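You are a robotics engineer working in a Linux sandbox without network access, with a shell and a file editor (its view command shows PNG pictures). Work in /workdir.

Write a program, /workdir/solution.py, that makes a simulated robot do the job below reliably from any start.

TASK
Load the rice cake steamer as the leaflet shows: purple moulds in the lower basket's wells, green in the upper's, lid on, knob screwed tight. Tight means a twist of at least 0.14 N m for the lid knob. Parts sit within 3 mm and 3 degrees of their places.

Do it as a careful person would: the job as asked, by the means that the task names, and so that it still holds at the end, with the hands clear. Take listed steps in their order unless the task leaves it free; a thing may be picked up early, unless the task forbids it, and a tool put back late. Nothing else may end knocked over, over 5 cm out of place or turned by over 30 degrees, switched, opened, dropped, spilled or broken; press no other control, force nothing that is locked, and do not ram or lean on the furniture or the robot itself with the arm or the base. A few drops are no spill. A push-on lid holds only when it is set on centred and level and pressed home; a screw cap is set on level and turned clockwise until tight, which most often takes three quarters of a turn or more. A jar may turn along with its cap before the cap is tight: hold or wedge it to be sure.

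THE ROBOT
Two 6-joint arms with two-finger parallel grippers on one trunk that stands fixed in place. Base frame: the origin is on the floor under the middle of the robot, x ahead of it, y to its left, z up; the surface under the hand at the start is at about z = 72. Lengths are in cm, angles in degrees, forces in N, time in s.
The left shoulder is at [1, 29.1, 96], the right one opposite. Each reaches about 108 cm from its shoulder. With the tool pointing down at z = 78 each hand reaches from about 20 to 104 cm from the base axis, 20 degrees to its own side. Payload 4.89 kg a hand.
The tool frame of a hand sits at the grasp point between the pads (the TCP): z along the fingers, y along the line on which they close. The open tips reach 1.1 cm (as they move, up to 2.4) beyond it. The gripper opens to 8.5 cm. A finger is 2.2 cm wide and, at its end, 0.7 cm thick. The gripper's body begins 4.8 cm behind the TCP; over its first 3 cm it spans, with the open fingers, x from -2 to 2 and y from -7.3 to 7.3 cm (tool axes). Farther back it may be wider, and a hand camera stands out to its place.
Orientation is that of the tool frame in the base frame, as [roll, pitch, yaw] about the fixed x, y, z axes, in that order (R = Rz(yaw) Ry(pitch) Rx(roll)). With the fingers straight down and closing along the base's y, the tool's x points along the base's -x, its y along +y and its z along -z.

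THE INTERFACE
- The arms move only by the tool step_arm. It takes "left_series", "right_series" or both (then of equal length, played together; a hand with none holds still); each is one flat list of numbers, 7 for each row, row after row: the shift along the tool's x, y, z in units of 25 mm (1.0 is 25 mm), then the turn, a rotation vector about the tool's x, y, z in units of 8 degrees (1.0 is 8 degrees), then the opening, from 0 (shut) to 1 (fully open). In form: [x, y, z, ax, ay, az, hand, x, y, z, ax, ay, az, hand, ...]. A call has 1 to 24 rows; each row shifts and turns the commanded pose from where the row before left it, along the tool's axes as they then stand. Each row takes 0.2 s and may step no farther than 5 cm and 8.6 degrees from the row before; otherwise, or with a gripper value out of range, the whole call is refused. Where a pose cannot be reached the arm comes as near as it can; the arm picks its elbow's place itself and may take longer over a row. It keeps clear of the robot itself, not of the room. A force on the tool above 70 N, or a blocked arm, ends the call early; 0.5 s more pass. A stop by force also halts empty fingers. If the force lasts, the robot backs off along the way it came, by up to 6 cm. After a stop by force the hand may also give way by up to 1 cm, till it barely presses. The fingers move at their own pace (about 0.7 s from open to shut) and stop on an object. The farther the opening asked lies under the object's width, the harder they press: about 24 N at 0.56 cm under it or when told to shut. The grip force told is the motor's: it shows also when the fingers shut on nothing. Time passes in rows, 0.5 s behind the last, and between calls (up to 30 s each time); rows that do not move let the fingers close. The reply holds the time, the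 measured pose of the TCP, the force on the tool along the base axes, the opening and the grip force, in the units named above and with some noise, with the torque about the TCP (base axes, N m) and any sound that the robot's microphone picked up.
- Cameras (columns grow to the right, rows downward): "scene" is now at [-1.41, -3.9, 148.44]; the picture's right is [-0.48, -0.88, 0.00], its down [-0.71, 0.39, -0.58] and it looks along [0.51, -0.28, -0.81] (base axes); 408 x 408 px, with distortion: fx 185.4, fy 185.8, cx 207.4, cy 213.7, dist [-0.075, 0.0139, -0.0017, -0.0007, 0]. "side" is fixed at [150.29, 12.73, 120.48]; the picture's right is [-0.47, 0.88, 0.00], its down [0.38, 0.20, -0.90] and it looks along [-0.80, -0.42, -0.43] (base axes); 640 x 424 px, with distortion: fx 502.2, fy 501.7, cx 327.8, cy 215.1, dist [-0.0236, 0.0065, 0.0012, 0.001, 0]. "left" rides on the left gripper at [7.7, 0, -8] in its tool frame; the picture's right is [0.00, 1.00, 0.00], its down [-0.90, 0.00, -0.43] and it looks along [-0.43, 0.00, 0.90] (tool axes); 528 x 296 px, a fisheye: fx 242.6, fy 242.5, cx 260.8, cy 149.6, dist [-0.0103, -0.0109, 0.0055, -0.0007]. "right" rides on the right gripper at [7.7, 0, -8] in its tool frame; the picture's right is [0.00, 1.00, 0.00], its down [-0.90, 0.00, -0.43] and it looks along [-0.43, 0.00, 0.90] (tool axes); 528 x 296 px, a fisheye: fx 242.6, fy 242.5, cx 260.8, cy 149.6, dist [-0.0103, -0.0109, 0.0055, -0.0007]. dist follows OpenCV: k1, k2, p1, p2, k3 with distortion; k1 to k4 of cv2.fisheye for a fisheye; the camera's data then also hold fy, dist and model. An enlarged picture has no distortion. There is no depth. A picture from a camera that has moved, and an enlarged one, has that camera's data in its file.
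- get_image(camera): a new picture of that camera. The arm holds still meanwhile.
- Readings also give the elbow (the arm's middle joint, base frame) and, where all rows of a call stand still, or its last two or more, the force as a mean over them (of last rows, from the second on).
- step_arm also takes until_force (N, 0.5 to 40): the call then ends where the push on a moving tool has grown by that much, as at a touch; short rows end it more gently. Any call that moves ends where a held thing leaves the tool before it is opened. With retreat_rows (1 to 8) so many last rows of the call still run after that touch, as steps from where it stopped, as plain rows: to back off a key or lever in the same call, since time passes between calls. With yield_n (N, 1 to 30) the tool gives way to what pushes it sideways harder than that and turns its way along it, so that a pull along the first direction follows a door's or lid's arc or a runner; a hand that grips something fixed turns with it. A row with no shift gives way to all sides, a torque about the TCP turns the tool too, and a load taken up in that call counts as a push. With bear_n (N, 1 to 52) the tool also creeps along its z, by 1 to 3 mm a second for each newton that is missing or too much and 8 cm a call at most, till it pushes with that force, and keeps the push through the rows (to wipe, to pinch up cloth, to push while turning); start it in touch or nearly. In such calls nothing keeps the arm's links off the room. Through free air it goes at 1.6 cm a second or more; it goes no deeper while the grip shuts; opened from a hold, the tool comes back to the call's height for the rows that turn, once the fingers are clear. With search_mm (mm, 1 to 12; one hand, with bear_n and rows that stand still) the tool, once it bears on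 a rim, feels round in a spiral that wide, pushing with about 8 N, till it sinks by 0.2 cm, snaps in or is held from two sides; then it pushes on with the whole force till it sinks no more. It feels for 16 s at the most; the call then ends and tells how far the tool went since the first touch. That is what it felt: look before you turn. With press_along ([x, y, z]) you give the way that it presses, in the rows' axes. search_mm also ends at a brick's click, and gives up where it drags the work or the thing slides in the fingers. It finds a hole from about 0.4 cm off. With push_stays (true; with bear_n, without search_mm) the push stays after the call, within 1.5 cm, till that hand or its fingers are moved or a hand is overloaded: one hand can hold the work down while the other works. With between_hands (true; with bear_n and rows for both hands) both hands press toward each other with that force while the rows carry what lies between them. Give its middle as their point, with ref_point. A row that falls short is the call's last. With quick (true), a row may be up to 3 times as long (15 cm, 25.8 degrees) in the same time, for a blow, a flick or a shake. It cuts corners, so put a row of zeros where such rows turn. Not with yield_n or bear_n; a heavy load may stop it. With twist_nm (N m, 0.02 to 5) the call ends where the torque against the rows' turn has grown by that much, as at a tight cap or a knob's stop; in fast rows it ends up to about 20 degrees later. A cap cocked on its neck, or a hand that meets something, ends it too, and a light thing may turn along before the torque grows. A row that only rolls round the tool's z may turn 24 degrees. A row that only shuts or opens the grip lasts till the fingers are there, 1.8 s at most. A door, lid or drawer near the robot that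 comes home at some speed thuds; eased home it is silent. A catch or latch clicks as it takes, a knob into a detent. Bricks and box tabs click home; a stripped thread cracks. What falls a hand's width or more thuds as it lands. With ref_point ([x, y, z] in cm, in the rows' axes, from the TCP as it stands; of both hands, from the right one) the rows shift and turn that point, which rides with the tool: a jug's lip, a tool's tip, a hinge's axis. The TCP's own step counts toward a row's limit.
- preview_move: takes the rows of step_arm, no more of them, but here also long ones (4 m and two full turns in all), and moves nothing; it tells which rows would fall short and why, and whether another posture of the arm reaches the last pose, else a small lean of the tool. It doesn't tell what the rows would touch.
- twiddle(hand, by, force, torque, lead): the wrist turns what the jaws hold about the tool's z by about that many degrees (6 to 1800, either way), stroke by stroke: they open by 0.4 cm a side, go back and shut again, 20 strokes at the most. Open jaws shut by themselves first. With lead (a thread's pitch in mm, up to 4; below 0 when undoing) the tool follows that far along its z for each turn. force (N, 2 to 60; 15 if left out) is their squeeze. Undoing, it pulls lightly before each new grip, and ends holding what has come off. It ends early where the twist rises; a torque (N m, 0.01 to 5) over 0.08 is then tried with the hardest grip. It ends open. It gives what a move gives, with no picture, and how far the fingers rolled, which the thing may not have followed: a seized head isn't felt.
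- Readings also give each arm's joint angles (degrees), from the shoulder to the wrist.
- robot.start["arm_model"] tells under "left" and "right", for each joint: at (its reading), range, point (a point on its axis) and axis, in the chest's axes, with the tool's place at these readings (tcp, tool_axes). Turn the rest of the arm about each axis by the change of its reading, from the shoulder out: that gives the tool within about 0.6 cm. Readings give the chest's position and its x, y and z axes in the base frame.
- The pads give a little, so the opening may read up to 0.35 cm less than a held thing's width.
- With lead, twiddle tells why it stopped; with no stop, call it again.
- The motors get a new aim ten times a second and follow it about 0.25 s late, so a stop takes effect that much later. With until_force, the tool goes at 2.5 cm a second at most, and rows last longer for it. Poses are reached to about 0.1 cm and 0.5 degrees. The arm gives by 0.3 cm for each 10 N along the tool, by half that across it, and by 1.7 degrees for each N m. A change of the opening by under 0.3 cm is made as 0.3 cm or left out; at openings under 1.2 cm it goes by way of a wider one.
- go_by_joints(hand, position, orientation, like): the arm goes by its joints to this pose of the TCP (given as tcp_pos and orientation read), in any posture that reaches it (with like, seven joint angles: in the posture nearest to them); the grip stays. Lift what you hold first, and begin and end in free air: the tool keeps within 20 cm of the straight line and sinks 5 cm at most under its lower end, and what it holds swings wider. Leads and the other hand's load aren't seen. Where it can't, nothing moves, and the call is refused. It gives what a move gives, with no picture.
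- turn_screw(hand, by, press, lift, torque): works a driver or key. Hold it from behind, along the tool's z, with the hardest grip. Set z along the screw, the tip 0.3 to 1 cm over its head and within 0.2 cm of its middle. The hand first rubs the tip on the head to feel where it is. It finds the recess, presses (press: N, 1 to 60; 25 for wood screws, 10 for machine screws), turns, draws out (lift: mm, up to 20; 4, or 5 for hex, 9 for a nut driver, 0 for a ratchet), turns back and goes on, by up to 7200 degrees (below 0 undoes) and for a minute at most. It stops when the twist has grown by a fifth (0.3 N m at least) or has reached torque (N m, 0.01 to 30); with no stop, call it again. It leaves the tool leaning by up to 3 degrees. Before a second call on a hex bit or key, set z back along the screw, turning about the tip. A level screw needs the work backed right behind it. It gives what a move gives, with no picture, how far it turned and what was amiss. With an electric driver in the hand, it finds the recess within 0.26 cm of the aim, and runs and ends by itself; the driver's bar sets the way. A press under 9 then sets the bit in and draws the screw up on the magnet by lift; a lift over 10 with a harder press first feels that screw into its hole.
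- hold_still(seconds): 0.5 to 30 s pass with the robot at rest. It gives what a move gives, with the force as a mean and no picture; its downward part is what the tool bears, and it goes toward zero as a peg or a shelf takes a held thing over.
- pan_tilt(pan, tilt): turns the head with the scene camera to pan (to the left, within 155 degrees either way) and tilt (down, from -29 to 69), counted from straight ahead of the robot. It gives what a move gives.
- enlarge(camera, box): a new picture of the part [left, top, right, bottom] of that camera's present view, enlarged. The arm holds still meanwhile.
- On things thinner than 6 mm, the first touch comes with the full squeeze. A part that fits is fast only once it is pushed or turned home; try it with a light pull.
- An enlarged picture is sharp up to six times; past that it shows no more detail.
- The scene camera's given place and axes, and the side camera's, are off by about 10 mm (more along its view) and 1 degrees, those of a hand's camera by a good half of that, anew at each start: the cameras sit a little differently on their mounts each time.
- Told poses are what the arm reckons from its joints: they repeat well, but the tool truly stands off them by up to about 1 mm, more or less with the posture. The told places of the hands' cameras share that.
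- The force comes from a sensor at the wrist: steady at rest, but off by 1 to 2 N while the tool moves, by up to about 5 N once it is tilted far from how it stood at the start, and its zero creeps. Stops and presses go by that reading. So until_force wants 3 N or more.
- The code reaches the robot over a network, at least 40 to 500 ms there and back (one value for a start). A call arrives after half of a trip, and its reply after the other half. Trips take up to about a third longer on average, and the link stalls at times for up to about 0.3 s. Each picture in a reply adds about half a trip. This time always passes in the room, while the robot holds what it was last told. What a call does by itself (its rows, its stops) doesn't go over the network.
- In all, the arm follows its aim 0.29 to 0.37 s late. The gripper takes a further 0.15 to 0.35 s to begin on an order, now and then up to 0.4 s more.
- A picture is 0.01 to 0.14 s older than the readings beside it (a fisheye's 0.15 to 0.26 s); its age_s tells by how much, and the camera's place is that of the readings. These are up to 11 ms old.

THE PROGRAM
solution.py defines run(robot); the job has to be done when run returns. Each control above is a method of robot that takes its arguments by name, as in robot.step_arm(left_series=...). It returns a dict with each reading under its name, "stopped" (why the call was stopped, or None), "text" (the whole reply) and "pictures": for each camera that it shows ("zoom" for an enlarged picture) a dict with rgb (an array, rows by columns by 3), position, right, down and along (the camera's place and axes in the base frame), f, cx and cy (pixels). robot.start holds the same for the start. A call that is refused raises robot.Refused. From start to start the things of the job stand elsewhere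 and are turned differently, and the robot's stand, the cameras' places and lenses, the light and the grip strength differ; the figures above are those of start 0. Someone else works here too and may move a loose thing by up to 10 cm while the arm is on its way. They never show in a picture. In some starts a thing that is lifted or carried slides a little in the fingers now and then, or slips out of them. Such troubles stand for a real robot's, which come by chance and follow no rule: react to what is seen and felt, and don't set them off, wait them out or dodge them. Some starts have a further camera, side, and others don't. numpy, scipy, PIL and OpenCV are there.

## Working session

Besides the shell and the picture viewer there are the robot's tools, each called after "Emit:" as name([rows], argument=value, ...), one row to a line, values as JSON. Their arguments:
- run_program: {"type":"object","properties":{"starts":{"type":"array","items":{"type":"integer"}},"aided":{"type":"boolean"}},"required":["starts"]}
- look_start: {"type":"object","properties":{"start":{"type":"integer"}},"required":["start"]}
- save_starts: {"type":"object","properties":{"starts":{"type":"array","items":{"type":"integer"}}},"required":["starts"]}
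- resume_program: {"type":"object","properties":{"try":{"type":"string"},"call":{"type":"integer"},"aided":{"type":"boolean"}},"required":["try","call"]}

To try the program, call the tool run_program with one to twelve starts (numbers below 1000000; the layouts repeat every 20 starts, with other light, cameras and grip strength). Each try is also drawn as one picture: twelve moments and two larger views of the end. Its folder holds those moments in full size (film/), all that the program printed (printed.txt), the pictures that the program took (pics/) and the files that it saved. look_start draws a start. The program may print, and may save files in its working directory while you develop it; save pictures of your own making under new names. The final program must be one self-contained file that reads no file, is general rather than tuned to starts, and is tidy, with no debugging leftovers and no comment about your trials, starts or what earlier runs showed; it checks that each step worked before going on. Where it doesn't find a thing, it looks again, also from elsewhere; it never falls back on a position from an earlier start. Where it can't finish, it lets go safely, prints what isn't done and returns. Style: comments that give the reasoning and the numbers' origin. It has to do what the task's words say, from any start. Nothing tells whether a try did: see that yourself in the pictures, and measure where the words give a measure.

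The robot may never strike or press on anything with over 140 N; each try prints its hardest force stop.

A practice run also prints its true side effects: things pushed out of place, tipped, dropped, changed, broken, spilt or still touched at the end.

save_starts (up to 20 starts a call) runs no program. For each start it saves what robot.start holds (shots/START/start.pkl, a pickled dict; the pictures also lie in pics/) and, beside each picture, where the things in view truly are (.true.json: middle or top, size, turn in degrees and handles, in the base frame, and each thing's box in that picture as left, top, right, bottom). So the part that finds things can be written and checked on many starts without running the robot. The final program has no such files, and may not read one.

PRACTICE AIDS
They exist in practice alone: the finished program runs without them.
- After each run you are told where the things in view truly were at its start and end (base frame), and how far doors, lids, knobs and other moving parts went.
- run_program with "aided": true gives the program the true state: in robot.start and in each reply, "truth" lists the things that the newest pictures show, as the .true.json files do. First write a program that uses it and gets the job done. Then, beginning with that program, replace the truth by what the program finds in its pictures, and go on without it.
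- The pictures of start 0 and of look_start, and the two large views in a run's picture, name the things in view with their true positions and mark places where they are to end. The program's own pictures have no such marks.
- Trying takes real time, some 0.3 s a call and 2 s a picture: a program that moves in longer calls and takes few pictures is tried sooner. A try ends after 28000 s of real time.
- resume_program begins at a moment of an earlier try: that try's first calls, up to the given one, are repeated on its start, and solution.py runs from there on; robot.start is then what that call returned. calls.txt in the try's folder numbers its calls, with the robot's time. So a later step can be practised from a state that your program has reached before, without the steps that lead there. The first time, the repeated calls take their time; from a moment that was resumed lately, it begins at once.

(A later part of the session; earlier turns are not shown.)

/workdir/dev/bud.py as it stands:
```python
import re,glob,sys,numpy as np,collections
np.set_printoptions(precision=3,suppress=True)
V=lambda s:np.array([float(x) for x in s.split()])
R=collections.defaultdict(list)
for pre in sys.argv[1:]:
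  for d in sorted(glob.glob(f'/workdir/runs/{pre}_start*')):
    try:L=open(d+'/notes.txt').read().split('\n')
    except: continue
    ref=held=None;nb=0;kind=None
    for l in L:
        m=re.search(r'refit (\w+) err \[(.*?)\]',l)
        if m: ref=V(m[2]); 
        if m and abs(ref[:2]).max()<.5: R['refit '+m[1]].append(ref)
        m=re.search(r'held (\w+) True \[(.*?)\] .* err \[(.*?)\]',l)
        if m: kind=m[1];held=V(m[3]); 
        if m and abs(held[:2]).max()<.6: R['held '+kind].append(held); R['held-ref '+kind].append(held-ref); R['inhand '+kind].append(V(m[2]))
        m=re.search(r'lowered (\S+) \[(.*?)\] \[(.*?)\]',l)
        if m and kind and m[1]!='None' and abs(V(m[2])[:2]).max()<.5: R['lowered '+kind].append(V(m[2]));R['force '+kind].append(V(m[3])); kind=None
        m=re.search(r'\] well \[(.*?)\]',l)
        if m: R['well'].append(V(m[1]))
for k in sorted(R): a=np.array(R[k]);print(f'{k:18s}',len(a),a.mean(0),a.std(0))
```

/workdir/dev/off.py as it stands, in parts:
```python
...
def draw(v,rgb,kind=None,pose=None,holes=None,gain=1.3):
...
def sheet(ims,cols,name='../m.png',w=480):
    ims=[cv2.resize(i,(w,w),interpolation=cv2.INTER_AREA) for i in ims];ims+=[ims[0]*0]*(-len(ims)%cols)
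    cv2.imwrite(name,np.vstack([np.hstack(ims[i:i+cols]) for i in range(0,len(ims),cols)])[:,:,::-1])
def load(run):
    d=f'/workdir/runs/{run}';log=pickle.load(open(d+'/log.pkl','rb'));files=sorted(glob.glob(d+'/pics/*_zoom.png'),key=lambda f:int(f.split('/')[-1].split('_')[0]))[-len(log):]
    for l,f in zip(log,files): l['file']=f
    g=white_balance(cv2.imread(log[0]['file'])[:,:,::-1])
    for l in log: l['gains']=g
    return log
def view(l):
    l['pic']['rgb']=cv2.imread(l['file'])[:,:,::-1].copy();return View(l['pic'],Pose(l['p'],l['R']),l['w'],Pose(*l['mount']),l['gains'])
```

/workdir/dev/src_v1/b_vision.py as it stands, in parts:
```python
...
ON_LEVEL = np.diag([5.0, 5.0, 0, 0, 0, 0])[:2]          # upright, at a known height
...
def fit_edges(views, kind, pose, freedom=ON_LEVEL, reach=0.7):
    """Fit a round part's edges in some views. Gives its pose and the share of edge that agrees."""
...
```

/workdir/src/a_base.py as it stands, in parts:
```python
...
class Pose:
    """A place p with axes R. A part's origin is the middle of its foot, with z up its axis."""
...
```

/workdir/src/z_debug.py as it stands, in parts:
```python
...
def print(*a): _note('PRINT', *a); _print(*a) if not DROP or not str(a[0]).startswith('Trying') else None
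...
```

Emit:
run_program(starts=[204,207,211,223,240,242,247,251,253,256,241,214], aided=true)

```text
start 204: the program ran to its end; ended at 603 s after 308 calls; force stops 0; side effects: none; picture: runs/043_start204/film.png
truly, at the start (base frame, cm): steamer pot middle [72.0, -32.7, 74.7], turned -180.0 degrees; steamer basket middle [96.5, -35.2, 74.4], turned 140.0 degrees; purple cake mould middle [72.6, -12.1, 73.4], turned -112.0 degrees; purple cake mould middle [93.3, -16.4, 73.4], turned 138.0 degrees; purple cake mould middle [75.7, -19.2, 73.4], turned -58.0 degrees; purple cake mould middle [84.5, -12.8, 73.4], turned -98.0 degrees; purple cake mould middle [55.5, -15.8, 73.4], turned -162.0 degrees; steamer basket middle [48.5, -35.9, 74.4], turned -142.0 degrees; green cake mould middle [30.9, -14.0, 73.4], turned 138.0 degrees; green cake mould middle [62.2, -12.6, 73.4], turned 119.0 degrees; green cake mould middle [43.5, -18.0, 73.4], turned 152.0 degrees; green cake mould middle [30.7, -32.2, 73.4], turned -80.0 degrees; green cake mould middle [39.2, -10.8, 73.4], turned 150.0 degrees; steamer lid middle [107.2, -19.7, 73.9], turned -180.0 degrees; lid knob middle [28.9, -23.8, 73.4], turned -107.0 degrees; steamer leaflet middle [72.0, -53.8, 85.3], turned -180.0 degrees
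truly, at the end (base frame, cm): steamer pot middle [72.1, -32.7, 74.7], turned 180.0 degrees; steamer basket middle [72.1, -32.6, 79.1], turned 180.0 degrees; purple cake mould middle [69.4, -28.9, 78.5], turned -52.0 degrees; purple cake mould middle [72.1, -37.3, 78.5], turned 117.0 degrees; purple cake mould middle [74.8, -28.8, 78.5], turned -88.0 degrees; purple cake mould middle [76.6, -34.1, 78.5], turned 141.0 degrees; purple cake mould middle [67.7, -34.0, 78.5], turned -112.0 degrees; steamer basket middle [72.2, -32.6, 83.2], turned 179.0 degrees; green cake mould middle [69.5, -28.9, 82.6], turned 27.0 degrees; green cake mould middle [72.1, -37.1, 82.6], turned 159.0 degrees; green cake mould middle [75.0, -28.9, 82.6], turned -149.0 degrees; green cake mould middle [67.8, -34.0, 82.6], turned -20.0 degrees; green cake mould middle [76.6, -34.1, 82.6], turned -140.0 degrees; steamer lid middle [72.2, -32.6, 86.8], turned 167.0 degrees; lid knob middle [72.2, -32.6, 89.1], turned 149.0 degrees; steamer leaflet middle [72.0, -53.8, 85.3], turned -180.0 degrees
The knob is tight at 0.23 N m.
The steamer is loaded and closed.

start 207: the program ran to its end; ended at 600 s after 309 calls; force stops 0; side effects: none; picture: runs/043_start207/film.png
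truly, at the start (base frame, cm): steamer pot middle [72.0, -32.7, 74.7], turned -180.0 degrees; steamer basket middle [96.6, -35.6, 74.4], turned 148.0 degrees; purple cake mould middle [86.2, -18.1, 73.4], turned 166.0 degrees; purple cake mould middle [76.0, -11.1, 73.4], turned -61.0 degrees; purple cake mould middle [67.5, -13.6, 73.4], turned -123.0 degrees; purple cake mould middle [76.4, -19.9, 73.4], turned -121.0 degrees; purple cake mould middle [57.6, -15.9, 73.4], turned -132.0 degrees; steamer basket middle [48.5, -35.9, 74.4], turned -142.0 degrees; green cake mould middle [36.6, -10.4, 73.4], turned -49.0 degrees; green cake mould middle [30.5, -42.1, 73.4], turned -156.0 degrees; green cake mould middle [43.7, -14.2, 73.4], turned -117.0 degrees; green cake mould middle [29.1, -10.6, 73.4], turned -126.0 degrees; green cake mould middle [49.9, -13.0, 73.4], turned 177.0 degrees; steamer lid middle [105.6, -18.5, 73.9], turned -180.0 degrees; lid knob middle [29.9, -34.4, 73.4], turned 0.0 degrees; steamer leaflet middle [72.0, -53.8, 85.3], turned -180.0 degrees
truly, at the end (base frame, cm): steamer pot middle [72.1, -32.7, 74.7], turned 180.0 degrees; steamer basket middle [72.1, -32.7, 79.1], turned 180.0 degrees; purple cake mould middle [72.1, -37.3, 78.5], turned 146.0 degrees; purple cake mould middle [76.5, -34.1, 78.5], turned 179.0 degrees; purple cake mould middle [69.5, -28.9, 78.5], turned -63.0 degrees; purple cake mould middle [74.9, -29.0, 78.5], turned -152.0 degrees; purple cake mould middle [67.7, -34.1, 78.5], turned -72.0 degrees; steamer basket middle [72.1, -32.7, 83.2], turned 180.0 degrees; green cake mould middle [74.9, -28.9, 82.6], turned 11.0 degrees; green cake mould middle [67.6, -34.1, 82.6], turned -146.0 degrees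; green cake mould middle [76.5, -34.1, 82.6], turned -38.0 degrees; green cake mould middle [69.3, -29.0, 82.6], turned -76.0 degrees; green cake mould middle [72.1, -37.3, 82.6], turned -143.0 degrees; steamer lid middle [72.1, -32.7, 86.8], turned 176.0 degrees; lid knob middle [72.1, -32.7, 89.1], turned -65.0 degrees; steamer leaflet middle [72.0, -53.8, 85.3], turned -180.0 degrees
The knob is tight at 0.22 N m.
The steamer is loaded and closed.

start 211: the program ran to its end; ended at 622 s after 307 calls; force stops 0; side effects: none; picture: runs/043_start211/film.png
truly, at the start (base frame, cm): steamer pot middle [72.0, -32.7, 74.7], turned -180.0 degrees; steamer basket middle [95.9, -35.7, 74.4], turned 140.0 degrees; purple cake mould middle [66.2, -16.4, 73.4], turned 175.0 degrees; purple cake mould middle [72.2, -19.4, 73.4], turned -166.0 degrees; purple cake mould middle [72.1, -13.4, 73.4], turned 180.0 degrees; purple cake mould middle [79.0, -11.0, 73.4], turned 7.0 degrees; purple cake mould middle [85.5, -16.9, 73.4], turned -163.0 degrees; steamer basket middle [46.7, -35.4, 74.4], turned -151.0 degrees; green cake mould middle [56.5, -8.7, 73.4], turned 129.0 degrees; green cake mould middle [50.4, -18.7, 73.4], turned -94.0 degrees; green cake mould middle [28.8, -26.6, 73.4], turned -82.0 degrees; green cake mould middle [30.0, -15.3, 73.4], turned 127.0 degrees; green cake mould middle [43.9, -15.9, 73.4], turned -180.0 degrees; steamer lid middle [105.7, -19.2, 73.9], turned 170.0 degrees; lid knob middle [36.9, -12.4, 73.4], turned -153.0 degrees; steamer leaflet middle [72.0, -53.8, 85.3], turned -180.0 degrees
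truly, at the end (base frame, cm): steamer pot middle [72.0, -32.7, 74.7], turned 180.0 degrees; steamer basket middle [72.0, -32.7, 79.1], turned 180.0 degrees; purple cake mould middle [67.6, -34.1, 78.5], turned 45.0 degrees; purple cake mould middle [69.3, -28.9, 78.5], turned -116.0 degrees; purple cake mould middle [74.8, -28.9, 78.5], turned -161.0 degrees; purple cake mould middle [76.4, -34.1, 78.5], turned -113.0 degrees; purple cake mould middle [72.0, -37.4, 78.5], turned 167.0 degrees; steamer basket middle [72.0, -32.7, 83.2], turned -180.0 degrees; green cake mould middle [72.0, -37.3, 82.6], turned 168.0 degrees; green cake mould middle [76.4, -34.1, 82.6], turned -4.0 degrees; green cake mould middle [67.6, -34.1, 82.6], turned -112.0 degrees; green cake mould middle [69.2, -28.9, 82.6], turned -173.0 degrees; green cake mould middle [74.8, -29.0, 82.6], turned -120.0 degrees; steamer lid middle [71.9, -32.8, 86.8], turned 165.0 degrees; lid knob middle [71.9, -32.8, 89.1], turned 132.0 degrees; steamer leaflet middle [72.0, -53.8, 85.3], turned -180.0 degrees
The knob is tight at 0.22 N m.
The steamer is loaded and closed.

start 223: the program ran to its end; ended at 697 s after 357 calls; force stops 0; side effects: none; picture: runs/043_start223/film.png
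truly, at the start (base frame, cm): steamer pot middle [72.0, -32.7, 74.7], turned -180.0 degrees; steamer basket middle [95.2, -35.9, 74.4], turned 142.0 degrees; purple cake mould middle [87.8, -12.6, 73.4], turned -118.0 degrees; purple cake mould middle [90.0, -18.9, 73.4], turned 180.0 degrees; purple cake mould middle [59.0, -11.8, 73.4], turned -173.0 degrees; purple cake mould middle [67.1, -11.7, 73.4], turned 172.0 degrees; purple cake mould middle [72.7, -19.3, 73.4], turned 172.0 degrees; steamer basket middle [47.7, -35.5, 74.4], turned -147.0 degrees; green cake mould middle [39.3, -13.9, 73.4], turned 130.0 degrees; green cake mould middle [55.1, -18.2, 73.4], turned -47.0 degrees; green cake mould middle [30.0, -22.8, 73.4], turned -15.0 degrees; green cake mould middle [30.7, -33.1, 73.4], turned 175.0 degrees; green cake mould middle [74.7, -11.4, 73.4], turned 165.0 degrees; steamer lid middle [108.7, -17.7, 73.9], turned 178.0 degrees; lid knob middle [45.8, -14.9, 73.4], turned -131.0 degrees; steamer leaflet middle [77.7, -54.7, 85.3], turned -180.0 degrees
truly, at the end (base frame, cm): steamer pot middle [72.1, -32.7, 74.7], turned 180.0 degrees; steamer basket middle [72.1, -32.7, 79.1], turned -180.0 degrees; purple cake mould middle [76.5, -34.1, 78.5], turned 122.0 degrees; purple cake mould middle [72.1, -37.3, 78.5], turned 159.0 degrees; purple cake mould middle [67.7, -34.2, 78.5], turned -123.0 degrees; purple cake mould middle [69.4, -29.0, 78.5], turned -128.0 degrees; purple cake mould middle [74.8, -29.0, 78.5], turned 132.0 degrees; steamer basket middle [72.1, -32.8, 83.2], turned 180.0 degrees; green cake mould middle [74.8, -29.0, 82.6], turned 10.0 degrees; green cake mould middle [76.5, -34.1, 82.6], turned -137.0 degrees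; green cake mould middle [69.4, -29.0, 82.6], turned 44.0 degrees; green cake mould middle [67.7, -34.1, 82.6], turned -135.0 degrees; green cake mould middle [72.0, -37.4, 82.6], turned 175.0 degrees; steamer lid middle [72.1, -32.7, 86.8], turned -177.0 degrees; lid knob middle [72.1, -32.7, 89.1], turned -143.0 degrees; steamer leaflet middle [77.7, -54.7, 85.3], turned -180.0 degrees
Trying again: the lid slipped from the fingers.
The knob is tight at 0.24 N m.
The steamer is loaded and closed.

start 240: the program ran to its end; ended at 624 s after 307 calls; force stops 0; side effects: none; picture: runs/043_start240/film.png
truly, at the start (base frame, cm): steamer pot middle [72.0, -32.7, 74.7], turned -180.0 degrees; steamer basket middle [96.0, -35.2, 74.4], turned 146.0 degrees; purple cake mould middle [84.6, -13.8, 73.4], turned 46.0 degrees; purple cake mould middle [92.3, -18.4, 73.4], turned 155.0 degrees; purple cake mould middle [61.3, -17.7, 73.4], turned -158.0 degrees; purple cake mould middle [70.8, -12.0, 73.4], turned -73.0 degrees; purple cake mould middle [54.3, -18.4, 73.4], turned -86.0 degrees; steamer basket middle [47.6, -35.7, 74.4], turned -145.0 degrees; green cake mould middle [53.9, -12.3, 73.4], turned -174.0 degrees; green cake mould middle [74.6, -20.6, 73.4], turned 90.0 degrees; green cake mould middle [29.7, -17.2, 73.4], turned 1.0 degrees; green cake mould middle [35.8, -14.7, 73.4], turned 57.0 degrees; green cake mould middle [45.3, -12.5, 73.4], turned -64.0 degrees; steamer lid middle [107.1, -18.6, 73.9], turned 176.0 degrees; lid knob middle [43.6, -53.0, 73.4], turned 131.0 degrees; steamer leaflet middle [73.1, -54.2, 85.3], turned 180.0 degrees
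truly, at the end (base frame, cm): steamer pot middle [72.0, -32.7, 74.7], turned 180.0 degrees; steamer basket middle [72.0, -32.7, 79.1], turned -180.0 degrees; purple cake mould middle [76.5, -34.1, 78.5], turned -73.0 degrees; purple cake mould middle [72.0, -37.3, 78.5], turned 134.0 degrees; purple cake mould middle [69.2, -28.9, 78.5], turned -88.0 degrees; purple cake mould middle [74.7, -28.9, 78.5], turned 177.0 degrees; purple cake mould middle [67.6, -34.1, 78.5], turned 153.0 degrees; steamer basket middle [72.1, -32.6, 83.2], turned 180.0 degrees; green cake mould middle [76.5, -34.1, 82.6], turned -64.0 degrees; green cake mould middle [72.1, -37.2, 82.6], turned 80.0 degrees; green cake mould middle [67.7, -34.1, 82.6], turned -127.0 degrees; green cake mould middle [69.4, -28.9, 82.6], turned 127.0 degrees; green cake mould middle [74.9, -28.9, 82.6], turned -4.0 degrees; steamer lid middle [72.1, -32.7, 86.8], turned 168.0 degrees; lid knob middle [72.1, -32.7, 89.1], turned 34.0 degrees; steamer leaflet middle [73.1, -54.2, 85.3], turned 180.0 degrees
The knob is tight at 0.23 N m.
The steamer is loaded and closed.

start 242: the program ran to its end; ended at 706 s after 331 calls; force stops 0; side effects: none; picture: runs/043_start242/film.png
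truly, at the start (base frame, cm): steamer pot middle [72.0, -32.7, 74.7], turned -180.0 degrees; steamer basket middle [96.5, -35.0, 74.4], turned 146.0 degrees; purple cake mould middle [78.3, -17.6, 73.4], turned 80.0 degrees; purple cake mould middle [84.6, -17.4, 73.4], turned 78.0 degrees; purple cake mould middle [96.2, -11.1, 73.4], turned -146.0 degrees; purple cake mould middle [70.5, -18.6, 73.4], turned -167.0 degrees; purple cake mould middle [86.1, -10.4, 73.4], turned -97.0 degrees; steamer basket middle [48.5, -35.9, 74.4], turned -142.0 degrees; green cake mould middle [53.5, -15.7, 73.4], turned 17.0 degrees; green cake mould middle [63.0, -11.9, 73.4], turned -48.0 degrees; green cake mould middle [34.1, -18.0, 73.4], turned -13.0 degrees; green cake mould middle [33.0, -54.5, 73.4], turned -32.0 degrees; green cake mould middle [70.4, -11.6, 73.4], turned -17.0 degrees; steamer lid middle [109.2, -17.7, 73.9], turned 178.0 degrees; lid knob middle [30.9, -25.0, 73.4], turned 139.0 degrees; steamer leaflet middle [72.0, -53.9, 85.3], turned -180.0 degrees
truly, at the end (base frame, cm): steamer pot middle [72.0, -32.7, 74.7], turned 180.0 degrees; steamer basket middle [72.1, -32.6, 79.1], turned 180.0 degrees; purple cake mould middle [69.3, -28.9, 78.5], turned 20.0 degrees; purple cake mould middle [74.8, -28.9, 78.5], turned 138.0 degrees; purple cake mould middle [72.1, -37.3, 78.5], turned 164.0 degrees; purple cake mould middle [67.6, -34.1, 78.5], turned 93.0 degrees; purple cake mould middle [76.4, -34.1, 78.5], turned 133.0 degrees; steamer basket middle [72.0, -32.7, 83.2], turned 180.0 degrees; green cake mould middle [74.8, -28.9, 82.6], turned 87.0 degrees; green cake mould middle [76.4, -34.1, 82.6], turned 12.0 degrees; green cake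 mould middle [69.4, -28.9, 82.6], turned 47.0 degrees; green cake mould middle [67.7, -34.1, 82.6], turned -72.0 degrees; green cake mould middle [72.0, -37.2, 82.6], turned -47.0 degrees; steamer lid middle [72.0, -32.6, 86.8], turned 178.0 degrees; lid knob middle [72.0, -32.6, 89.1], turned 52.0 degrees; steamer leaflet middle [72.0, -53.9, 85.3], turned -180.0 degrees
The knob is tight at 0.23 N m.
The steamer is loaded and closed.

start 247: the program ran to its end; ended at 659 s after 343 calls; force stops 0; side effects: none; picture: runs/043_start247/film.png
truly, at the start (base frame, cm): steamer pot middle [72.0, -32.7, 74.7], turned -180.0 degrees; steamer basket middle [96.6, -35.6, 74.4], turned 148.0 degrees; purple cake mould middle [86.2, -18.1, 73.4], turned 166.0 degrees; purple cake mould middle [76.0, -11.1, 73.4], turned -61.0 degrees; purple cake mould middle [67.5, -13.6, 73.4], turned -123.0 degrees; purple cake mould middle [76.4, -19.9, 73.4], turned -121.0 degrees; purple cake mould middle [57.6, -15.9, 73.4], turned -132.0 degrees; steamer basket middle [48.5, -35.9, 74.4], turned -142.0 degrees; green cake mould middle [36.6, -10.4, 73.4], turned -49.0 degrees; green cake mould middle [30.5, -42.1, 73.4], turned -156.0 degrees; green cake mould middle [43.7, -14.2, 73.4], turned -117.0 degrees; green cake mould middle [29.1, -10.6, 73.4], turned -126.0 degrees; green cake mould middle [49.9, -13.0, 73.4], turned 177.0 degrees; steamer lid middle [105.6, -18.5, 73.9], turned -180.0 degrees; lid knob middle [29.9, -34.4, 73.4], turned 0.0 degrees; steamer leaflet middle [72.0, -53.8, 85.3], turned -180.0 degrees
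truly, at the end (base frame, cm): steamer pot middle [72.1, -32.7, 74.7], turned 180.0 degrees; steamer basket middle [72.1, -32.7, 79.1], turned 180.0 degrees; purple cake mould middle [72.0, -37.3, 78.5], turned 146.0 degrees; purple cake mould middle [76.4, -34.1, 78.5], turned 179.0 degrees; purple cake mould middle [69.4, -28.9, 78.5], turned -63.0 degrees; purple cake mould middle [74.8, -28.9, 78.5], turned -121.0 degrees; purple cake mould middle [67.6, -34.1, 78.5], turned 98.0 degrees; steamer basket middle [72.0, -32.7, 83.2], turned 180.0 degrees; green cake mould middle [74.8, -28.9, 82.6], turned 10.0 degrees; green cake mould middle [67.6, -34.1, 82.6], turned -146.0 degrees; green cake mould middle [76.4, -34.1, 82.6], turned -38.0 degrees; green cake mould middle [69.3, -28.8, 82.6], turned -76.0 degrees; green cake mould middle [72.1, -37.3, 82.6], turned -143.0 degrees; steamer lid middle [72.0, -32.7, 86.8], turned 172.0 degrees; lid knob middle [72.0, -32.7, 89.1], turned -75.0 degrees; steamer leaflet middle [72.0, -53.8, 85.3], turned -180.0 degrees
Trying again: the lid is not in its place.
The knob is tight at 0.24 N m.
The steamer is loaded and closed.

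start 251: the program ran to its end; ended at 607 s after 324 calls; force stops 0; side effects: none; picture: runs/043_start251/film.png
truly, at the start (base frame, cm): steamer pot middle [72.0, -32.7, 74.7], turned -180.0 degrees; steamer basket middle [95.9, -35.7, 74.4], turned 140.0 degrees; purple cake mould middle [66.2, -16.4, 73.4], turned 175.0 degrees; purple cake mould middle [72.2, -19.4, 73.4], turned -166.0 degrees; purple cake mould middle [72.1, -13.4, 73.4], turned 180.0 degrees; purple cake mould middle [79.0, -11.0, 73.4], turned 7.0 degrees; purple cake mould middle [85.5, -16.9, 73.4], turned -163.0 degrees; steamer basket middle [46.7, -35.4, 74.4], turned -151.0 degrees; green cake mould middle [56.5, -8.7, 73.4], turned 129.0 degrees; green cake mould middle [50.4, -18.7, 73.4], turned -94.0 degrees; green cake mould middle [28.8, -26.6, 73.4], turned -82.0 degrees; green cake mould middle [30.0, -15.3, 73.4], turned 127.0 degrees; green cake mould middle [43.9, -15.9, 73.4], turned -180.0 degrees; steamer lid middle [105.7, -19.2, 73.9], turned 170.0 degrees; lid knob middle [36.9, -12.4, 73.4], turned -153.0 degrees; steamer leaflet middle [72.0, -53.8, 85.3], turned -180.0 degrees
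truly, at the end (base frame, cm): steamer pot middle [72.0, -32.7, 74.7], turned 180.0 degrees; steamer basket middle [72.0, -32.7, 79.1], turned -180.0 degrees; purple cake mould middle [67.6, -34.2, 78.5], turned 45.0 degrees; purple cake mould middle [69.3, -29.0, 78.5], turned -116.0 degrees; purple cake mould middle [74.8, -29.0, 78.5], turned -161.0 degrees; purple cake mould middle [76.5, -34.2, 78.5], turned -113.0 degrees; purple cake mould middle [72.0, -37.3, 78.5], turned 177.0 degrees; steamer basket middle [72.1, -32.8, 83.2], turned 180.0 degrees; green cake mould middle [72.1, -37.3, 82.6], turned 169.0 degrees; green cake mould middle [76.5, -34.2, 82.6], turned -14.0 degrees; green cake mould middle [67.6, -34.3, 82.6], turned -141.0 degrees; green cake mould middle [69.3, -28.9, 82.6], turned -173.0 degrees; green cake mould middle [74.8, -29.0, 82.6], turned 70.0 degrees; steamer lid middle [72.0, -32.8, 86.8], turned 162.0 degrees; lid knob middle [72.0, -32.8, 89.1], turned 120.0 degrees; steamer leaflet middle [72.0, -53.8, 85.3], turned -180.0 degrees
Trying again: the fingers missed the green mould.
The knob is tight at 0.25 N m.
The steamer is loaded and closed.

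start 253: the program ran to its end; ended at 600 s after 324 calls; force stops 0; side effects: none; picture: runs/043_start253/film.png
truly, at the start (base frame, cm): steamer pot middle [72.0, -32.7, 74.7], turned -180.0 degrees; steamer basket middle [95.2, -35.9, 74.4], turned 142.0 degrees; purple cake mould middle [73.5, -12.2, 73.4], turned -89.0 degrees; purple cake mould middle [84.3, -15.7, 73.4], turned 89.0 degrees; purple cake mould middle [53.8, -18.5, 73.4], turned -67.0 degrees; purple cake mould middle [70.7, -19.1, 73.4], turned -100.0 degrees; purple cake mould middle [36.1, -18.7, 73.4], turned 23.0 degrees; steamer basket middle [48.5, -35.9, 74.4], turned -142.0 degrees; green cake mould middle [44.4, -18.4, 73.4], turned 136.0 degrees; green cake mould middle [64.0, -17.6, 73.4], turned 177.0 degrees; green cake mould middle [57.3, -10.7, 73.4], turned -98.0 degrees; green cake mould middle [27.7, -20.7, 73.4], turned 86.0 degrees; green cake mould middle [46.9, -11.5, 73.4], turned -76.0 degrees; steamer lid middle [106.3, -19.2, 73.9], turned 174.0 degrees; lid knob middle [31.6, -40.0, 73.4], turned 102.0 degrees; steamer leaflet middle [72.0, -53.8, 85.3], turned -180.0 degrees
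truly, at the end (base frame, cm): steamer pot middle [72.0, -32.7, 74.7], turned 180.0 degrees; steamer basket middle [72.0, -32.7, 79.1], turned 180.0 degrees; purple cake mould middle [76.4, -34.1, 78.5], turned 151.0 degrees; purple cake mould middle [72.1, -37.3, 78.5], turned 59.0 degrees; purple cake mould middle [69.2, -28.9, 78.5], turned -8.0 degrees; purple cake mould middle [74.7, -28.9, 78.5], turned -151.0 degrees; purple cake mould middle [67.6, -34.1, 78.5], turned -79.0 degrees; steamer basket middle [71.9, -32.7, 83.2], turned 180.0 degrees; green cake mould middle [69.3, -28.9, 82.6], turned -164.0 degrees; green cake mould middle [72.0, -37.3, 82.6], turned -143.0 degrees; green cake mould middle [76.4, -34.2, 82.6], turned -19.0 degrees; green cake mould middle [67.6, -34.1, 82.6], turned 136.0 degrees; green cake mould middle [74.7, -28.9, 82.6], turned 172.0 degrees; steamer lid middle [71.9, -32.7, 86.8], turned 166.0 degrees; lid knob middle [71.9, -32.7, 89.1], turned 28.0 degrees; steamer leaflet middle [72.0, -53.8, 85.3], turned -180.0 degrees
Trying again: the fingers missed the purple mould.
The knob is tight at 0.24 N m.
The steamer is loaded and closed.

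start 256: the program ran to its end; ended at 666 s after 308 calls; force stops 0; side effects: none; picture: runs/043_start256/film.png
truly, at the start (base frame, cm): steamer pot middle [70.6, -32.5, 74.7], turned -177.0 degrees; steamer basket middle [97.2, -35.5, 74.4], turned 148.0 degrees; purple cake mould middle [66.5, -13.7, 73.4], turned 121.0 degrees; purple cake mould middle [93.6, -13.0, 73.4], turned 106.0 degrees; purple cake mould middle [59.4, -13.3, 73.4], turned 78.0 degrees; purple cake mould middle [80.8, -14.0, 73.4], turned 12.0 degrees; purple cake mould middle [41.5, -11.8, 73.4], turned -120.0 degrees; steamer basket middle [47.3, -32.8, 74.4], turned -5.0 degrees; green cake mould middle [32.7, -14.6, 73.4], turned -49.0 degrees; green cake mould middle [52.8, -17.7, 73.4], turned -33.0 degrees; green cake mould middle [30.1, -32.1, 73.4], turned 11.0 degrees; green cake mould middle [29.2, -22.6, 73.4], turned -155.0 degrees; green cake mould middle [50.2, -9.8, 73.4], turned 160.0 degrees; steamer lid middle [107.2, -19.7, 73.9], turned 180.0 degrees; lid knob middle [40.0, -48.5, 73.4], turned 83.0 degrees; steamer leaflet middle [72.0, -53.9, 85.3], turned -180.0 degrees
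truly, at the end (base frame, cm): steamer pot middle [70.6, -32.5, 74.7], turned -178.0 degrees; steamer basket middle [70.7, -32.5, 79.1], turned -177.0 degrees; purple cake mould middle [73.2, -28.6, 78.5], turned 1.0 degrees; purple cake mould middle [70.8, -37.1, 78.5], turned 45.0 degrees; purple cake mould middle [67.7, -28.9, 78.5], turned 138.0 degrees; purple cake mould middle [75.1, -33.7, 78.5], turned -100.0 degrees; purple cake mould middle [66.4, -34.1, 78.5], turned -70.0 degrees; steamer basket middle [70.7, -32.5, 83.2], turned -178.0 degrees; green cake mould middle [73.3, -28.6, 82.6], turned 11.0 degrees; green cake mould middle [75.1, -33.7, 82.6], turned -123.0 degrees; green cake mould middle [66.3, -34.0, 82.6], turned 21.0 degrees; green cake mould middle [67.8, -28.8, 82.6], turned -95.0 degrees; green cake mould middle [70.8, -37.1, 82.6], turned 170.0 degrees; steamer lid middle [70.7, -32.6, 86.8], turned 176.0 degrees; lid knob middle [70.7, -32.6, 89.1], turned 22.0 degrees; steamer leaflet middle [72.0, -53.9, 85.3], turned -180.0 degrees
The knob is tight at 0.23 N m.
The steamer is loaded and closed.

start 241: the program ran to its end; ended at 673 s after 330 calls; force stops 0; side effects: none; picture: runs/043_start241/film.png
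truly, at the start (base frame, cm): steamer pot middle [72.0, -32.7, 74.7], turned -180.0 degrees; steamer basket middle [95.5, -35.7, 74.4], turned 140.0 degrees; purple cake mould middle [62.0, -12.8, 73.4], turned 79.0 degrees; purple cake mould middle [78.5, -13.0, 73.4], turned -64.0 degrees; purple cake mould middle [94.4, -12.8, 73.4], turned -48.0 degrees; purple cake mould middle [68.3, -18.7, 73.4], turned -180.0 degrees; purple cake mould middle [55.5, -13.1, 73.4], turned -83.0 degrees; steamer basket middle [48.4, -32.8, 74.4], turned -149.0 degrees; green cake mould middle [29.9, -16.9, 73.4], turned 10.0 degrees; green cake mould middle [78.0, -19.3, 73.4], turned 97.0 degrees; green cake mould middle [30.3, -38.1, 73.4], turned -104.0 degrees; green cake mould middle [46.3, -11.9, 73.4], turned -9.0 degrees; green cake mould middle [30.1, -31.0, 73.4], turned -36.0 degrees; steamer lid middle [109.2, -20.0, 73.9], turned -179.0 degrees; lid knob middle [37.3, -15.2, 73.4], turned -79.0 degrees; steamer leaflet middle [72.0, -53.8, 85.3], turned -180.0 degrees
truly, at the end (base frame, cm): steamer pot middle [72.0, -32.7, 74.7], turned 180.0 degrees; steamer basket middle [72.1, -32.7, 79.1], turned 180.0 degrees; purple cake mould middle [69.3, -29.0, 78.5], turned 170.0 degrees; purple cake mould middle [76.6, -34.1, 78.5], turned 177.0 degrees; purple cake mould middle [72.0, -37.2, 78.5], turned -98.0 degrees; purple cake mould middle [74.7, -28.9, 78.5], turned 110.0 degrees; purple cake mould middle [67.6, -34.1, 78.5], turned -33.0 degrees; steamer basket middle [72.0, -32.7, 83.2], turned 180.0 degrees; green cake mould middle [74.8, -28.9, 82.6], turned 81.0 degrees; green cake mould middle [72.0, -37.3, 82.6], turned 76.0 degrees; green cake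 mould middle [67.6, -34.1, 82.6], turned -74.0 degrees; green cake mould middle [76.5, -34.2, 82.6], turned 51.0 degrees; green cake mould middle [69.4, -28.9, 82.6], turned -146.0 degrees; steamer lid middle [72.0, -32.8, 86.8], turned 172.0 degrees; lid knob middle [72.0, -32.8, 89.1], turned -94.0 degrees; steamer leaflet middle [72.0, -53.8, 85.3], turned -180.0 degrees
The knob is tight at 0.23 N m.
The steamer is loaded and closed.

start 214: the program ran to its end; ended at 608 s after 308 calls; force stops 0; side effects: none; picture: runs/043_start214/film.png
truly, at the start (base frame, cm): steamer pot middle [69.8, -34.0, 74.7], turned 180.0 degrees; steamer basket middle [95.2, -35.9, 74.4], turned 142.0 degrees; purple cake mould middle [64.6, -19.4, 73.4], turned 34.0 degrees; purple cake mould middle [77.5, -18.3, 73.4], turned 75.0 degrees; purple cake mould middle [44.7, -20.0, 73.4], turned 69.0 degrees; purple cake mould middle [55.2, -35.3, 73.4], turned 133.0 degrees; purple cake mould middle [90.3, -18.0, 73.4], turned 173.0 degrees; steamer basket middle [33.3, -40.7, 74.4], turned -70.0 degrees; green cake mould middle [51.4, -20.6, 73.4], turned -34.0 degrees; green cake mould middle [63.0, -12.8, 73.4], turned 161.0 degrees; green cake mould middle [36.2, -22.5, 73.4], turned -75.0 degrees; green cake mould middle [29.4, -21.4, 73.4], turned 102.0 degrees; green cake mould middle [36.8, -13.9, 73.4], turned -119.0 degrees; steamer lid middle [107.0, -19.1, 73.9], turned -179.0 degrees; lid knob middle [29.1, -15.6, 73.4], turned -95.0 degrees; steamer leaflet middle [72.0, -53.8, 85.3], turned -180.0 degrees
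truly, at the end (base frame, cm): steamer pot middle [69.8, -34.0, 74.7], turned 180.0 degrees; steamer basket middle [69.9, -34.0, 79.1], turned 180.0 degrees; purple cake mould middle [72.5, -30.2, 78.5], turned -56.0 degrees; purple cake mould middle [74.2, -35.4, 78.5], turned -45.0 degrees; purple cake mould middle [65.4, -35.3, 78.5], turned 120.0 degrees; purple cake mould middle [67.1, -30.2, 78.5], turned 92.0 degrees; purple cake mould middle [69.8, -38.6, 78.5], turned 136.0 degrees; steamer basket middle [69.8, -33.9, 83.2], turned -180.0 degrees; green cake mould middle [74.2, -35.3, 82.6], turned -154.0 degrees; green cake mould middle [69.8, -38.6, 82.6], turned 131.0 degrees; green cake mould middle [67.0, -30.2, 82.6], turned 16.0 degrees; green cake mould middle [65.4, -35.3, 82.6], turned -8.0 degrees; green cake mould middle [72.5, -30.2, 82.6], turned -60.0 degrees; steamer lid middle [69.7, -33.9, 86.8], turned 176.0 degrees; lid knob middle [69.7, -33.9, 89.1], turned 180.0 degrees; steamer leaflet middle [72.0, -53.8, 85.3], turned -180.0 degrees
The knob is tight at 0.26 N m.
The steamer is loaded and closed.
```

```bash
cd /workdir/dev; python3 acc3.py 043; python3 bud.py 043 | grep "well\|held-ref"; python3 acc4.py 043 | head -12 | sed 's/.*ax \[[^]]*\]//' ; grep -n "lid" ../runs/043_start247/notes.txt | cut -c1-200; grep -n "lowered\|PRINT\|on stack" ../runs/043_start247/notes.txt | tail -12
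```

```text
common          [0.   0.01] [0.07 0.05]
pot fit         [-0.    0.02] [0.03 0.04]
lid fit         [-0.02 -0.  ] [0.03 0.03]
axis@pot        [-0.    0.02] [0.03 0.04]
axis@b1         [0.01 0.02] [0.04 0.04]
axis@b2         [0.01 0.01] [0.06 0.04]
axis@lid        [ 0.02 -0.  ] [0.07 0.05]
placed b1       [0.05 0.02] [0.05 0.06]
placed b2       [ 0.02 -0.02] [0.11 0.09]
placed lid      [-0.02  0.01] [0.07 0.06]
end b1          [0.03 0.02] [0.05 0.04]
end b2          [0.02 0.01] [0.07 0.06]
end lid         [-0.01 -0.01] [0.08 0.08]
purple in well  [-0.02  0.01] [0.05 0.04]
green in well   [0.01 0.03] [0.04 0.04]
purple sd       [0.05 0.04] [0.02 0.01]
green sd        [0.05 0.05] [0.02 0.02]
12 over .3 [0 0 0 0 0] 0 over .25 0
held-ref basket    24 [-0.007 -0.015 -0.071] [0.062 0.088 0.042]
held-ref green     60 [ 0.01  -0.01  -0.016] [0.064 0.058 0.041]
held-ref knob      12 [ 0.064 -0.062 -0.014] [0.051 0.046 0.044]
held-ref lid       13 [-0.042 -0.008 -0.035] [0.046 0.06  0.03 ]
held-ref purple    60 [-0.006 -0.021 -0.021] [0.075 0.068 0.054]
well               125 [ 0.034  0.004 -0.001] [0.065 0.056 0.019]
 [0.1  0.14 0.14 0.18 0.21] yaw [0.0, -1.0]
 [0.   0.   0.   0.13 0.13] yaw [0.0, 0.0]
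 [0.   0.   0.14 0.12 0.12] yaw [0.0, 0.0]
 [0.1  0.1  0.14 0.12 0.12] yaw [0.0, 0.0]
 [0.   0.1  0.   0.08 0.14] yaw [0.0, 0.0]
 [0.   0.14 0.1  0.13 0.21] yaw [0.0, 0.0]
 [0.1  0.   0.1  0.23 0.15] yaw [0.0, 0.0]
 [0.14 0.   0.1  0.12 0.13] yaw [0.0, 0.0]
 [0.   0.1  0.1  0.13 0.2 ] yaw [0.0, 0.0]
 [0.   0.14 0.1  0.15 0.18] yaw [0.0, 0.0]
 [0.   0.1  0.1  0.12 0.08] yaw [0.0, 0.0]
 [0.1  0.1  0.14 0.13 0.15] yaw [1.0, 0.0]
73:[245 t456] refit lid err [0.05 0.06 0.09] tilt 0.0/0
74:[247 t458] refit lid err [-0.    0.03  0.09] tilt 0.0/0
75:[252 t466] picked lid [105.6  -18.47  72.04] err [-0.    0.03  0.09] tilt 0.0/0 [-2.5  0.   5. ] 27.9 0.56
76:[254 t470] held lid True [-2.5  -0.03  4.95] 27.9 err [-0.03  0.03  0.05] tilt 0.2/0
78:[262 t482] refit lid None
79:[262 t482] PRINT Trying again: the lid is not in its place.
82:[266 t487] tracked lid [ 71.95 -32.68  86.89] -> [(array([ 71.93, -32.74,  86.98]), 'err [-0.07  0.06  0.18] tilt 0.0/0')] 2
83:[272 t500] picked lid [ 71.93 -32.74  85.03] err [-0.07  0.06  0.18] tilt 0.0/0 [-0.04  0.    5.27] 0.3 0.56
84:[274 t502] held lid True [-0.06 -0.03  5.3 ] 0.3 err [-0.09 -0.02  0.08] tilt 0.0/0
86:[282 t513] refit lid err [-0.13 -0.01  0.09] tilt 0.0/0
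87:[284 t514] refit lid err [-0.14  0.01  0.09] tilt 0.0/0
93:[338 t652] refit lid err [-0.1   0.03  0.09] tilt 0.0/0
47:[173 t328] lowered -0.0 [ 0.08  0.01 -0.  ] [ 0.2  0.3 -0.3]
51:[188 t354] lowered -0.03 [-0.01 -0.05 -0.03] [-0.6 -0.1  0.8]
55:[203 t382] lowered 0.03 [ 0.04 -0.04  0.03] [-0.5  0.7 -0.7]
59:[218 t409] lowered 0.01 [0.03 0.04 0.01] [-0.4  0.  -0.3]
63:[233 t437] lowered 0.0 [ 0.04 -0.    0.  ] [-0.4  0.7 -0.8]
77:[257 t476] lowered 0.04 [ 0.07 -0.    0.04] [-1.3  0.7  1.1]
79:[262 t482] PRINT Trying again: the lid is not in its place.
80:[266 t487]   on stack [ 0.01 -0.02 -0.27] 0.9027777777777778
85:[277 t508] lowered 0.05 [0.01 0.03 0.05] [-1.   0.4  0.7]
90:[297 t542] lowered -0.09 [-0.    0.   -0.09] [-0.2  0.3  0.1]
95:[340 t654] PRINT The knob is tight at 0.24 N m.
96:[340 t654] PRINT The steamer is loaded and closed.
```

```bash
cd /workdir/dev; cat > t30.py <<'E'
from off import *
log=load('043_start247');ims=[]
for n in (262,264,282):
    l=[l for l in log if l['n']==n][0];v=view(l);t=[t for t in l['truth'] if 'steamer lid'==t['name']][0];print(n,l['tag'],t['centre'],t['tilt'],l['p'])
    guess=Pose((71.95,-32.68,84.94))
    for reach in (1.5,.6):
        pose,s=fit_edges([v],'lid',guess,ON_LEVEL,reach);print(reach,pose.p,s)
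    pose,s=fit_edges([v],'lid',guess,ON_LEVEL,1.5)
    ims.append(draw(v,l['pic']['rgb'],'lid',pose))
sheet(ims,3,w=560)
E
python3 t30.py
```

```text
262 persist/place_cover [72.0, -32.8, 86.8] 0 [ 69.96 -33.83 100.88]
1.5 [ 71.93 -32.69  84.94] 0.5277777777777778
0.6 [ 71.93 -32.69  84.94] 0.5277777777777778Traceback (most recent call last):
  File "/workdir/dev/t30.py", line 4, in <module>
    l=[l for l in log if l['n']==n][0];v=view(l);t=[t for t in l['truth'] if 'steamer lid'==t['name']][0];print(n,l['tag'],t['centre'],t['tilt'],l['p'])
      ~~~~~~~~~~~~~~~~~~~~~~~~~~~~~^^^
IndexError: list index out of range
```

View /workdir/m.png

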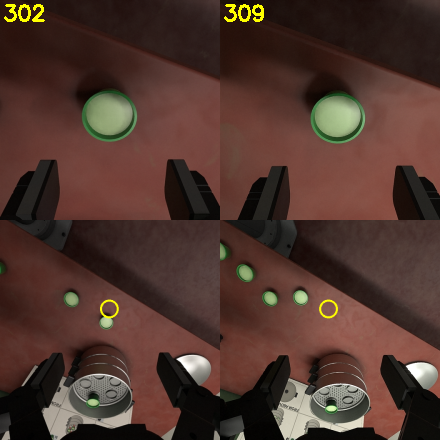

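```bash
cd /workdir/dev; sed -i 's/(262,264,282)/(262,282)/; s/sheet(ims,3/sheet(ims,2/' t30.py; python3 t30.py
cat > t31.py <<'E'
from off import *
from multiprocessing import Pool
def one(run):
    try: log=load(run)
    except: return []
    out=[]
    for l in log:
        if not l['truth']: continue
        T=[t for t in l['truth'] if t['name']=='steamer lid' and abs(t['centre'][2]-86.8)<.3]
        if T and l['tag'] in('persist/place_cover','start_knob/locate_stack','fit_knob/locate_stack'):
            v=view(l);g=Pose(np.r_[T[0]['centre'][:2],l['table']+12.9]+(.1,-.1,0));p,s=fit_edges([v],'lid',g,ON_LEVEL,1.5)
            out.append((round(s,2),run,l['n'],l['tag'],round(float(np.linalg.norm(v.camera.p-p.p)),1)))
    return out
runs=[d.split('/')[-1] for p in sys.argv[1:] for d in sorted(glob.glob(f'/workdir/runs/{p}_start*'))]
R=sorted(x for o in Pool(2).map(one,runs) for x in o)
print(len(R));[print(r) for r in R[:10]]
for t in set(r[3] for r in R): print(t,np.percentile([r[0] for r in R if r[3]==t],[0,10,50,90]))
E
python3 t31.py 038 039 041 043
```

```text
262 persist/place_cover [72.0, -32.8, 86.8] 0 [ 69.96 -33.83 100.88]
1.5 [ 71.93 -32.69  84.94] 0.5277777777777778
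0.6 [ 71.93 -32.69  84.94] 0.5277777777777778
282 persist/place_cover [72.1, -32.6, 86.8] 0 [ 69.97 -33.8  100.82]
1.5 [ 71.97 -32.61  84.94] 0.8472222222222222
0.6 [ 71.98 -32.61  84.94] 0.8472222222222222
144
(np.float64(0.53), '043_start247', 262, 'persist/place_cover', 22.5)
(np.float64(0.65), '038_start204', 245, 'persist/place_cover', 25.0)
(np.float64(0.69), '043_start223', 352, 'fit_knob/locate_stack', 22.1)
(np.float64(0.74), '041_start252', 244, 'persist/place_cover', 24.1)
(np.float64(0.77), '039_start247', 246, 'start_knob/locate_stack', 21.5)
(np.float64(0.78), '038_start207', 277, 'start_knob/locate_stack', 23.4)
(np.float64(0.78), '039_start247', 244, 'persist/place_cover', 22.5)
(np.float64(0.78), '039_start247', 296, 'fit_knob/locate_stack', 21.3)
(np.float64(0.78), '041_start257', 260, 'persist/place_cover', 24.9)
(np.float64(0.78), '043_start223', 299, 'start_knob/locate_stack', 22.1)
start_knob/locate_stack [0.77 0.82 0.85 0.91]
persist/place_cover [0.53 0.79 0.84 0.92]
fit_knob/locate_stack [0.69 0.87 0.93 0.97]
```

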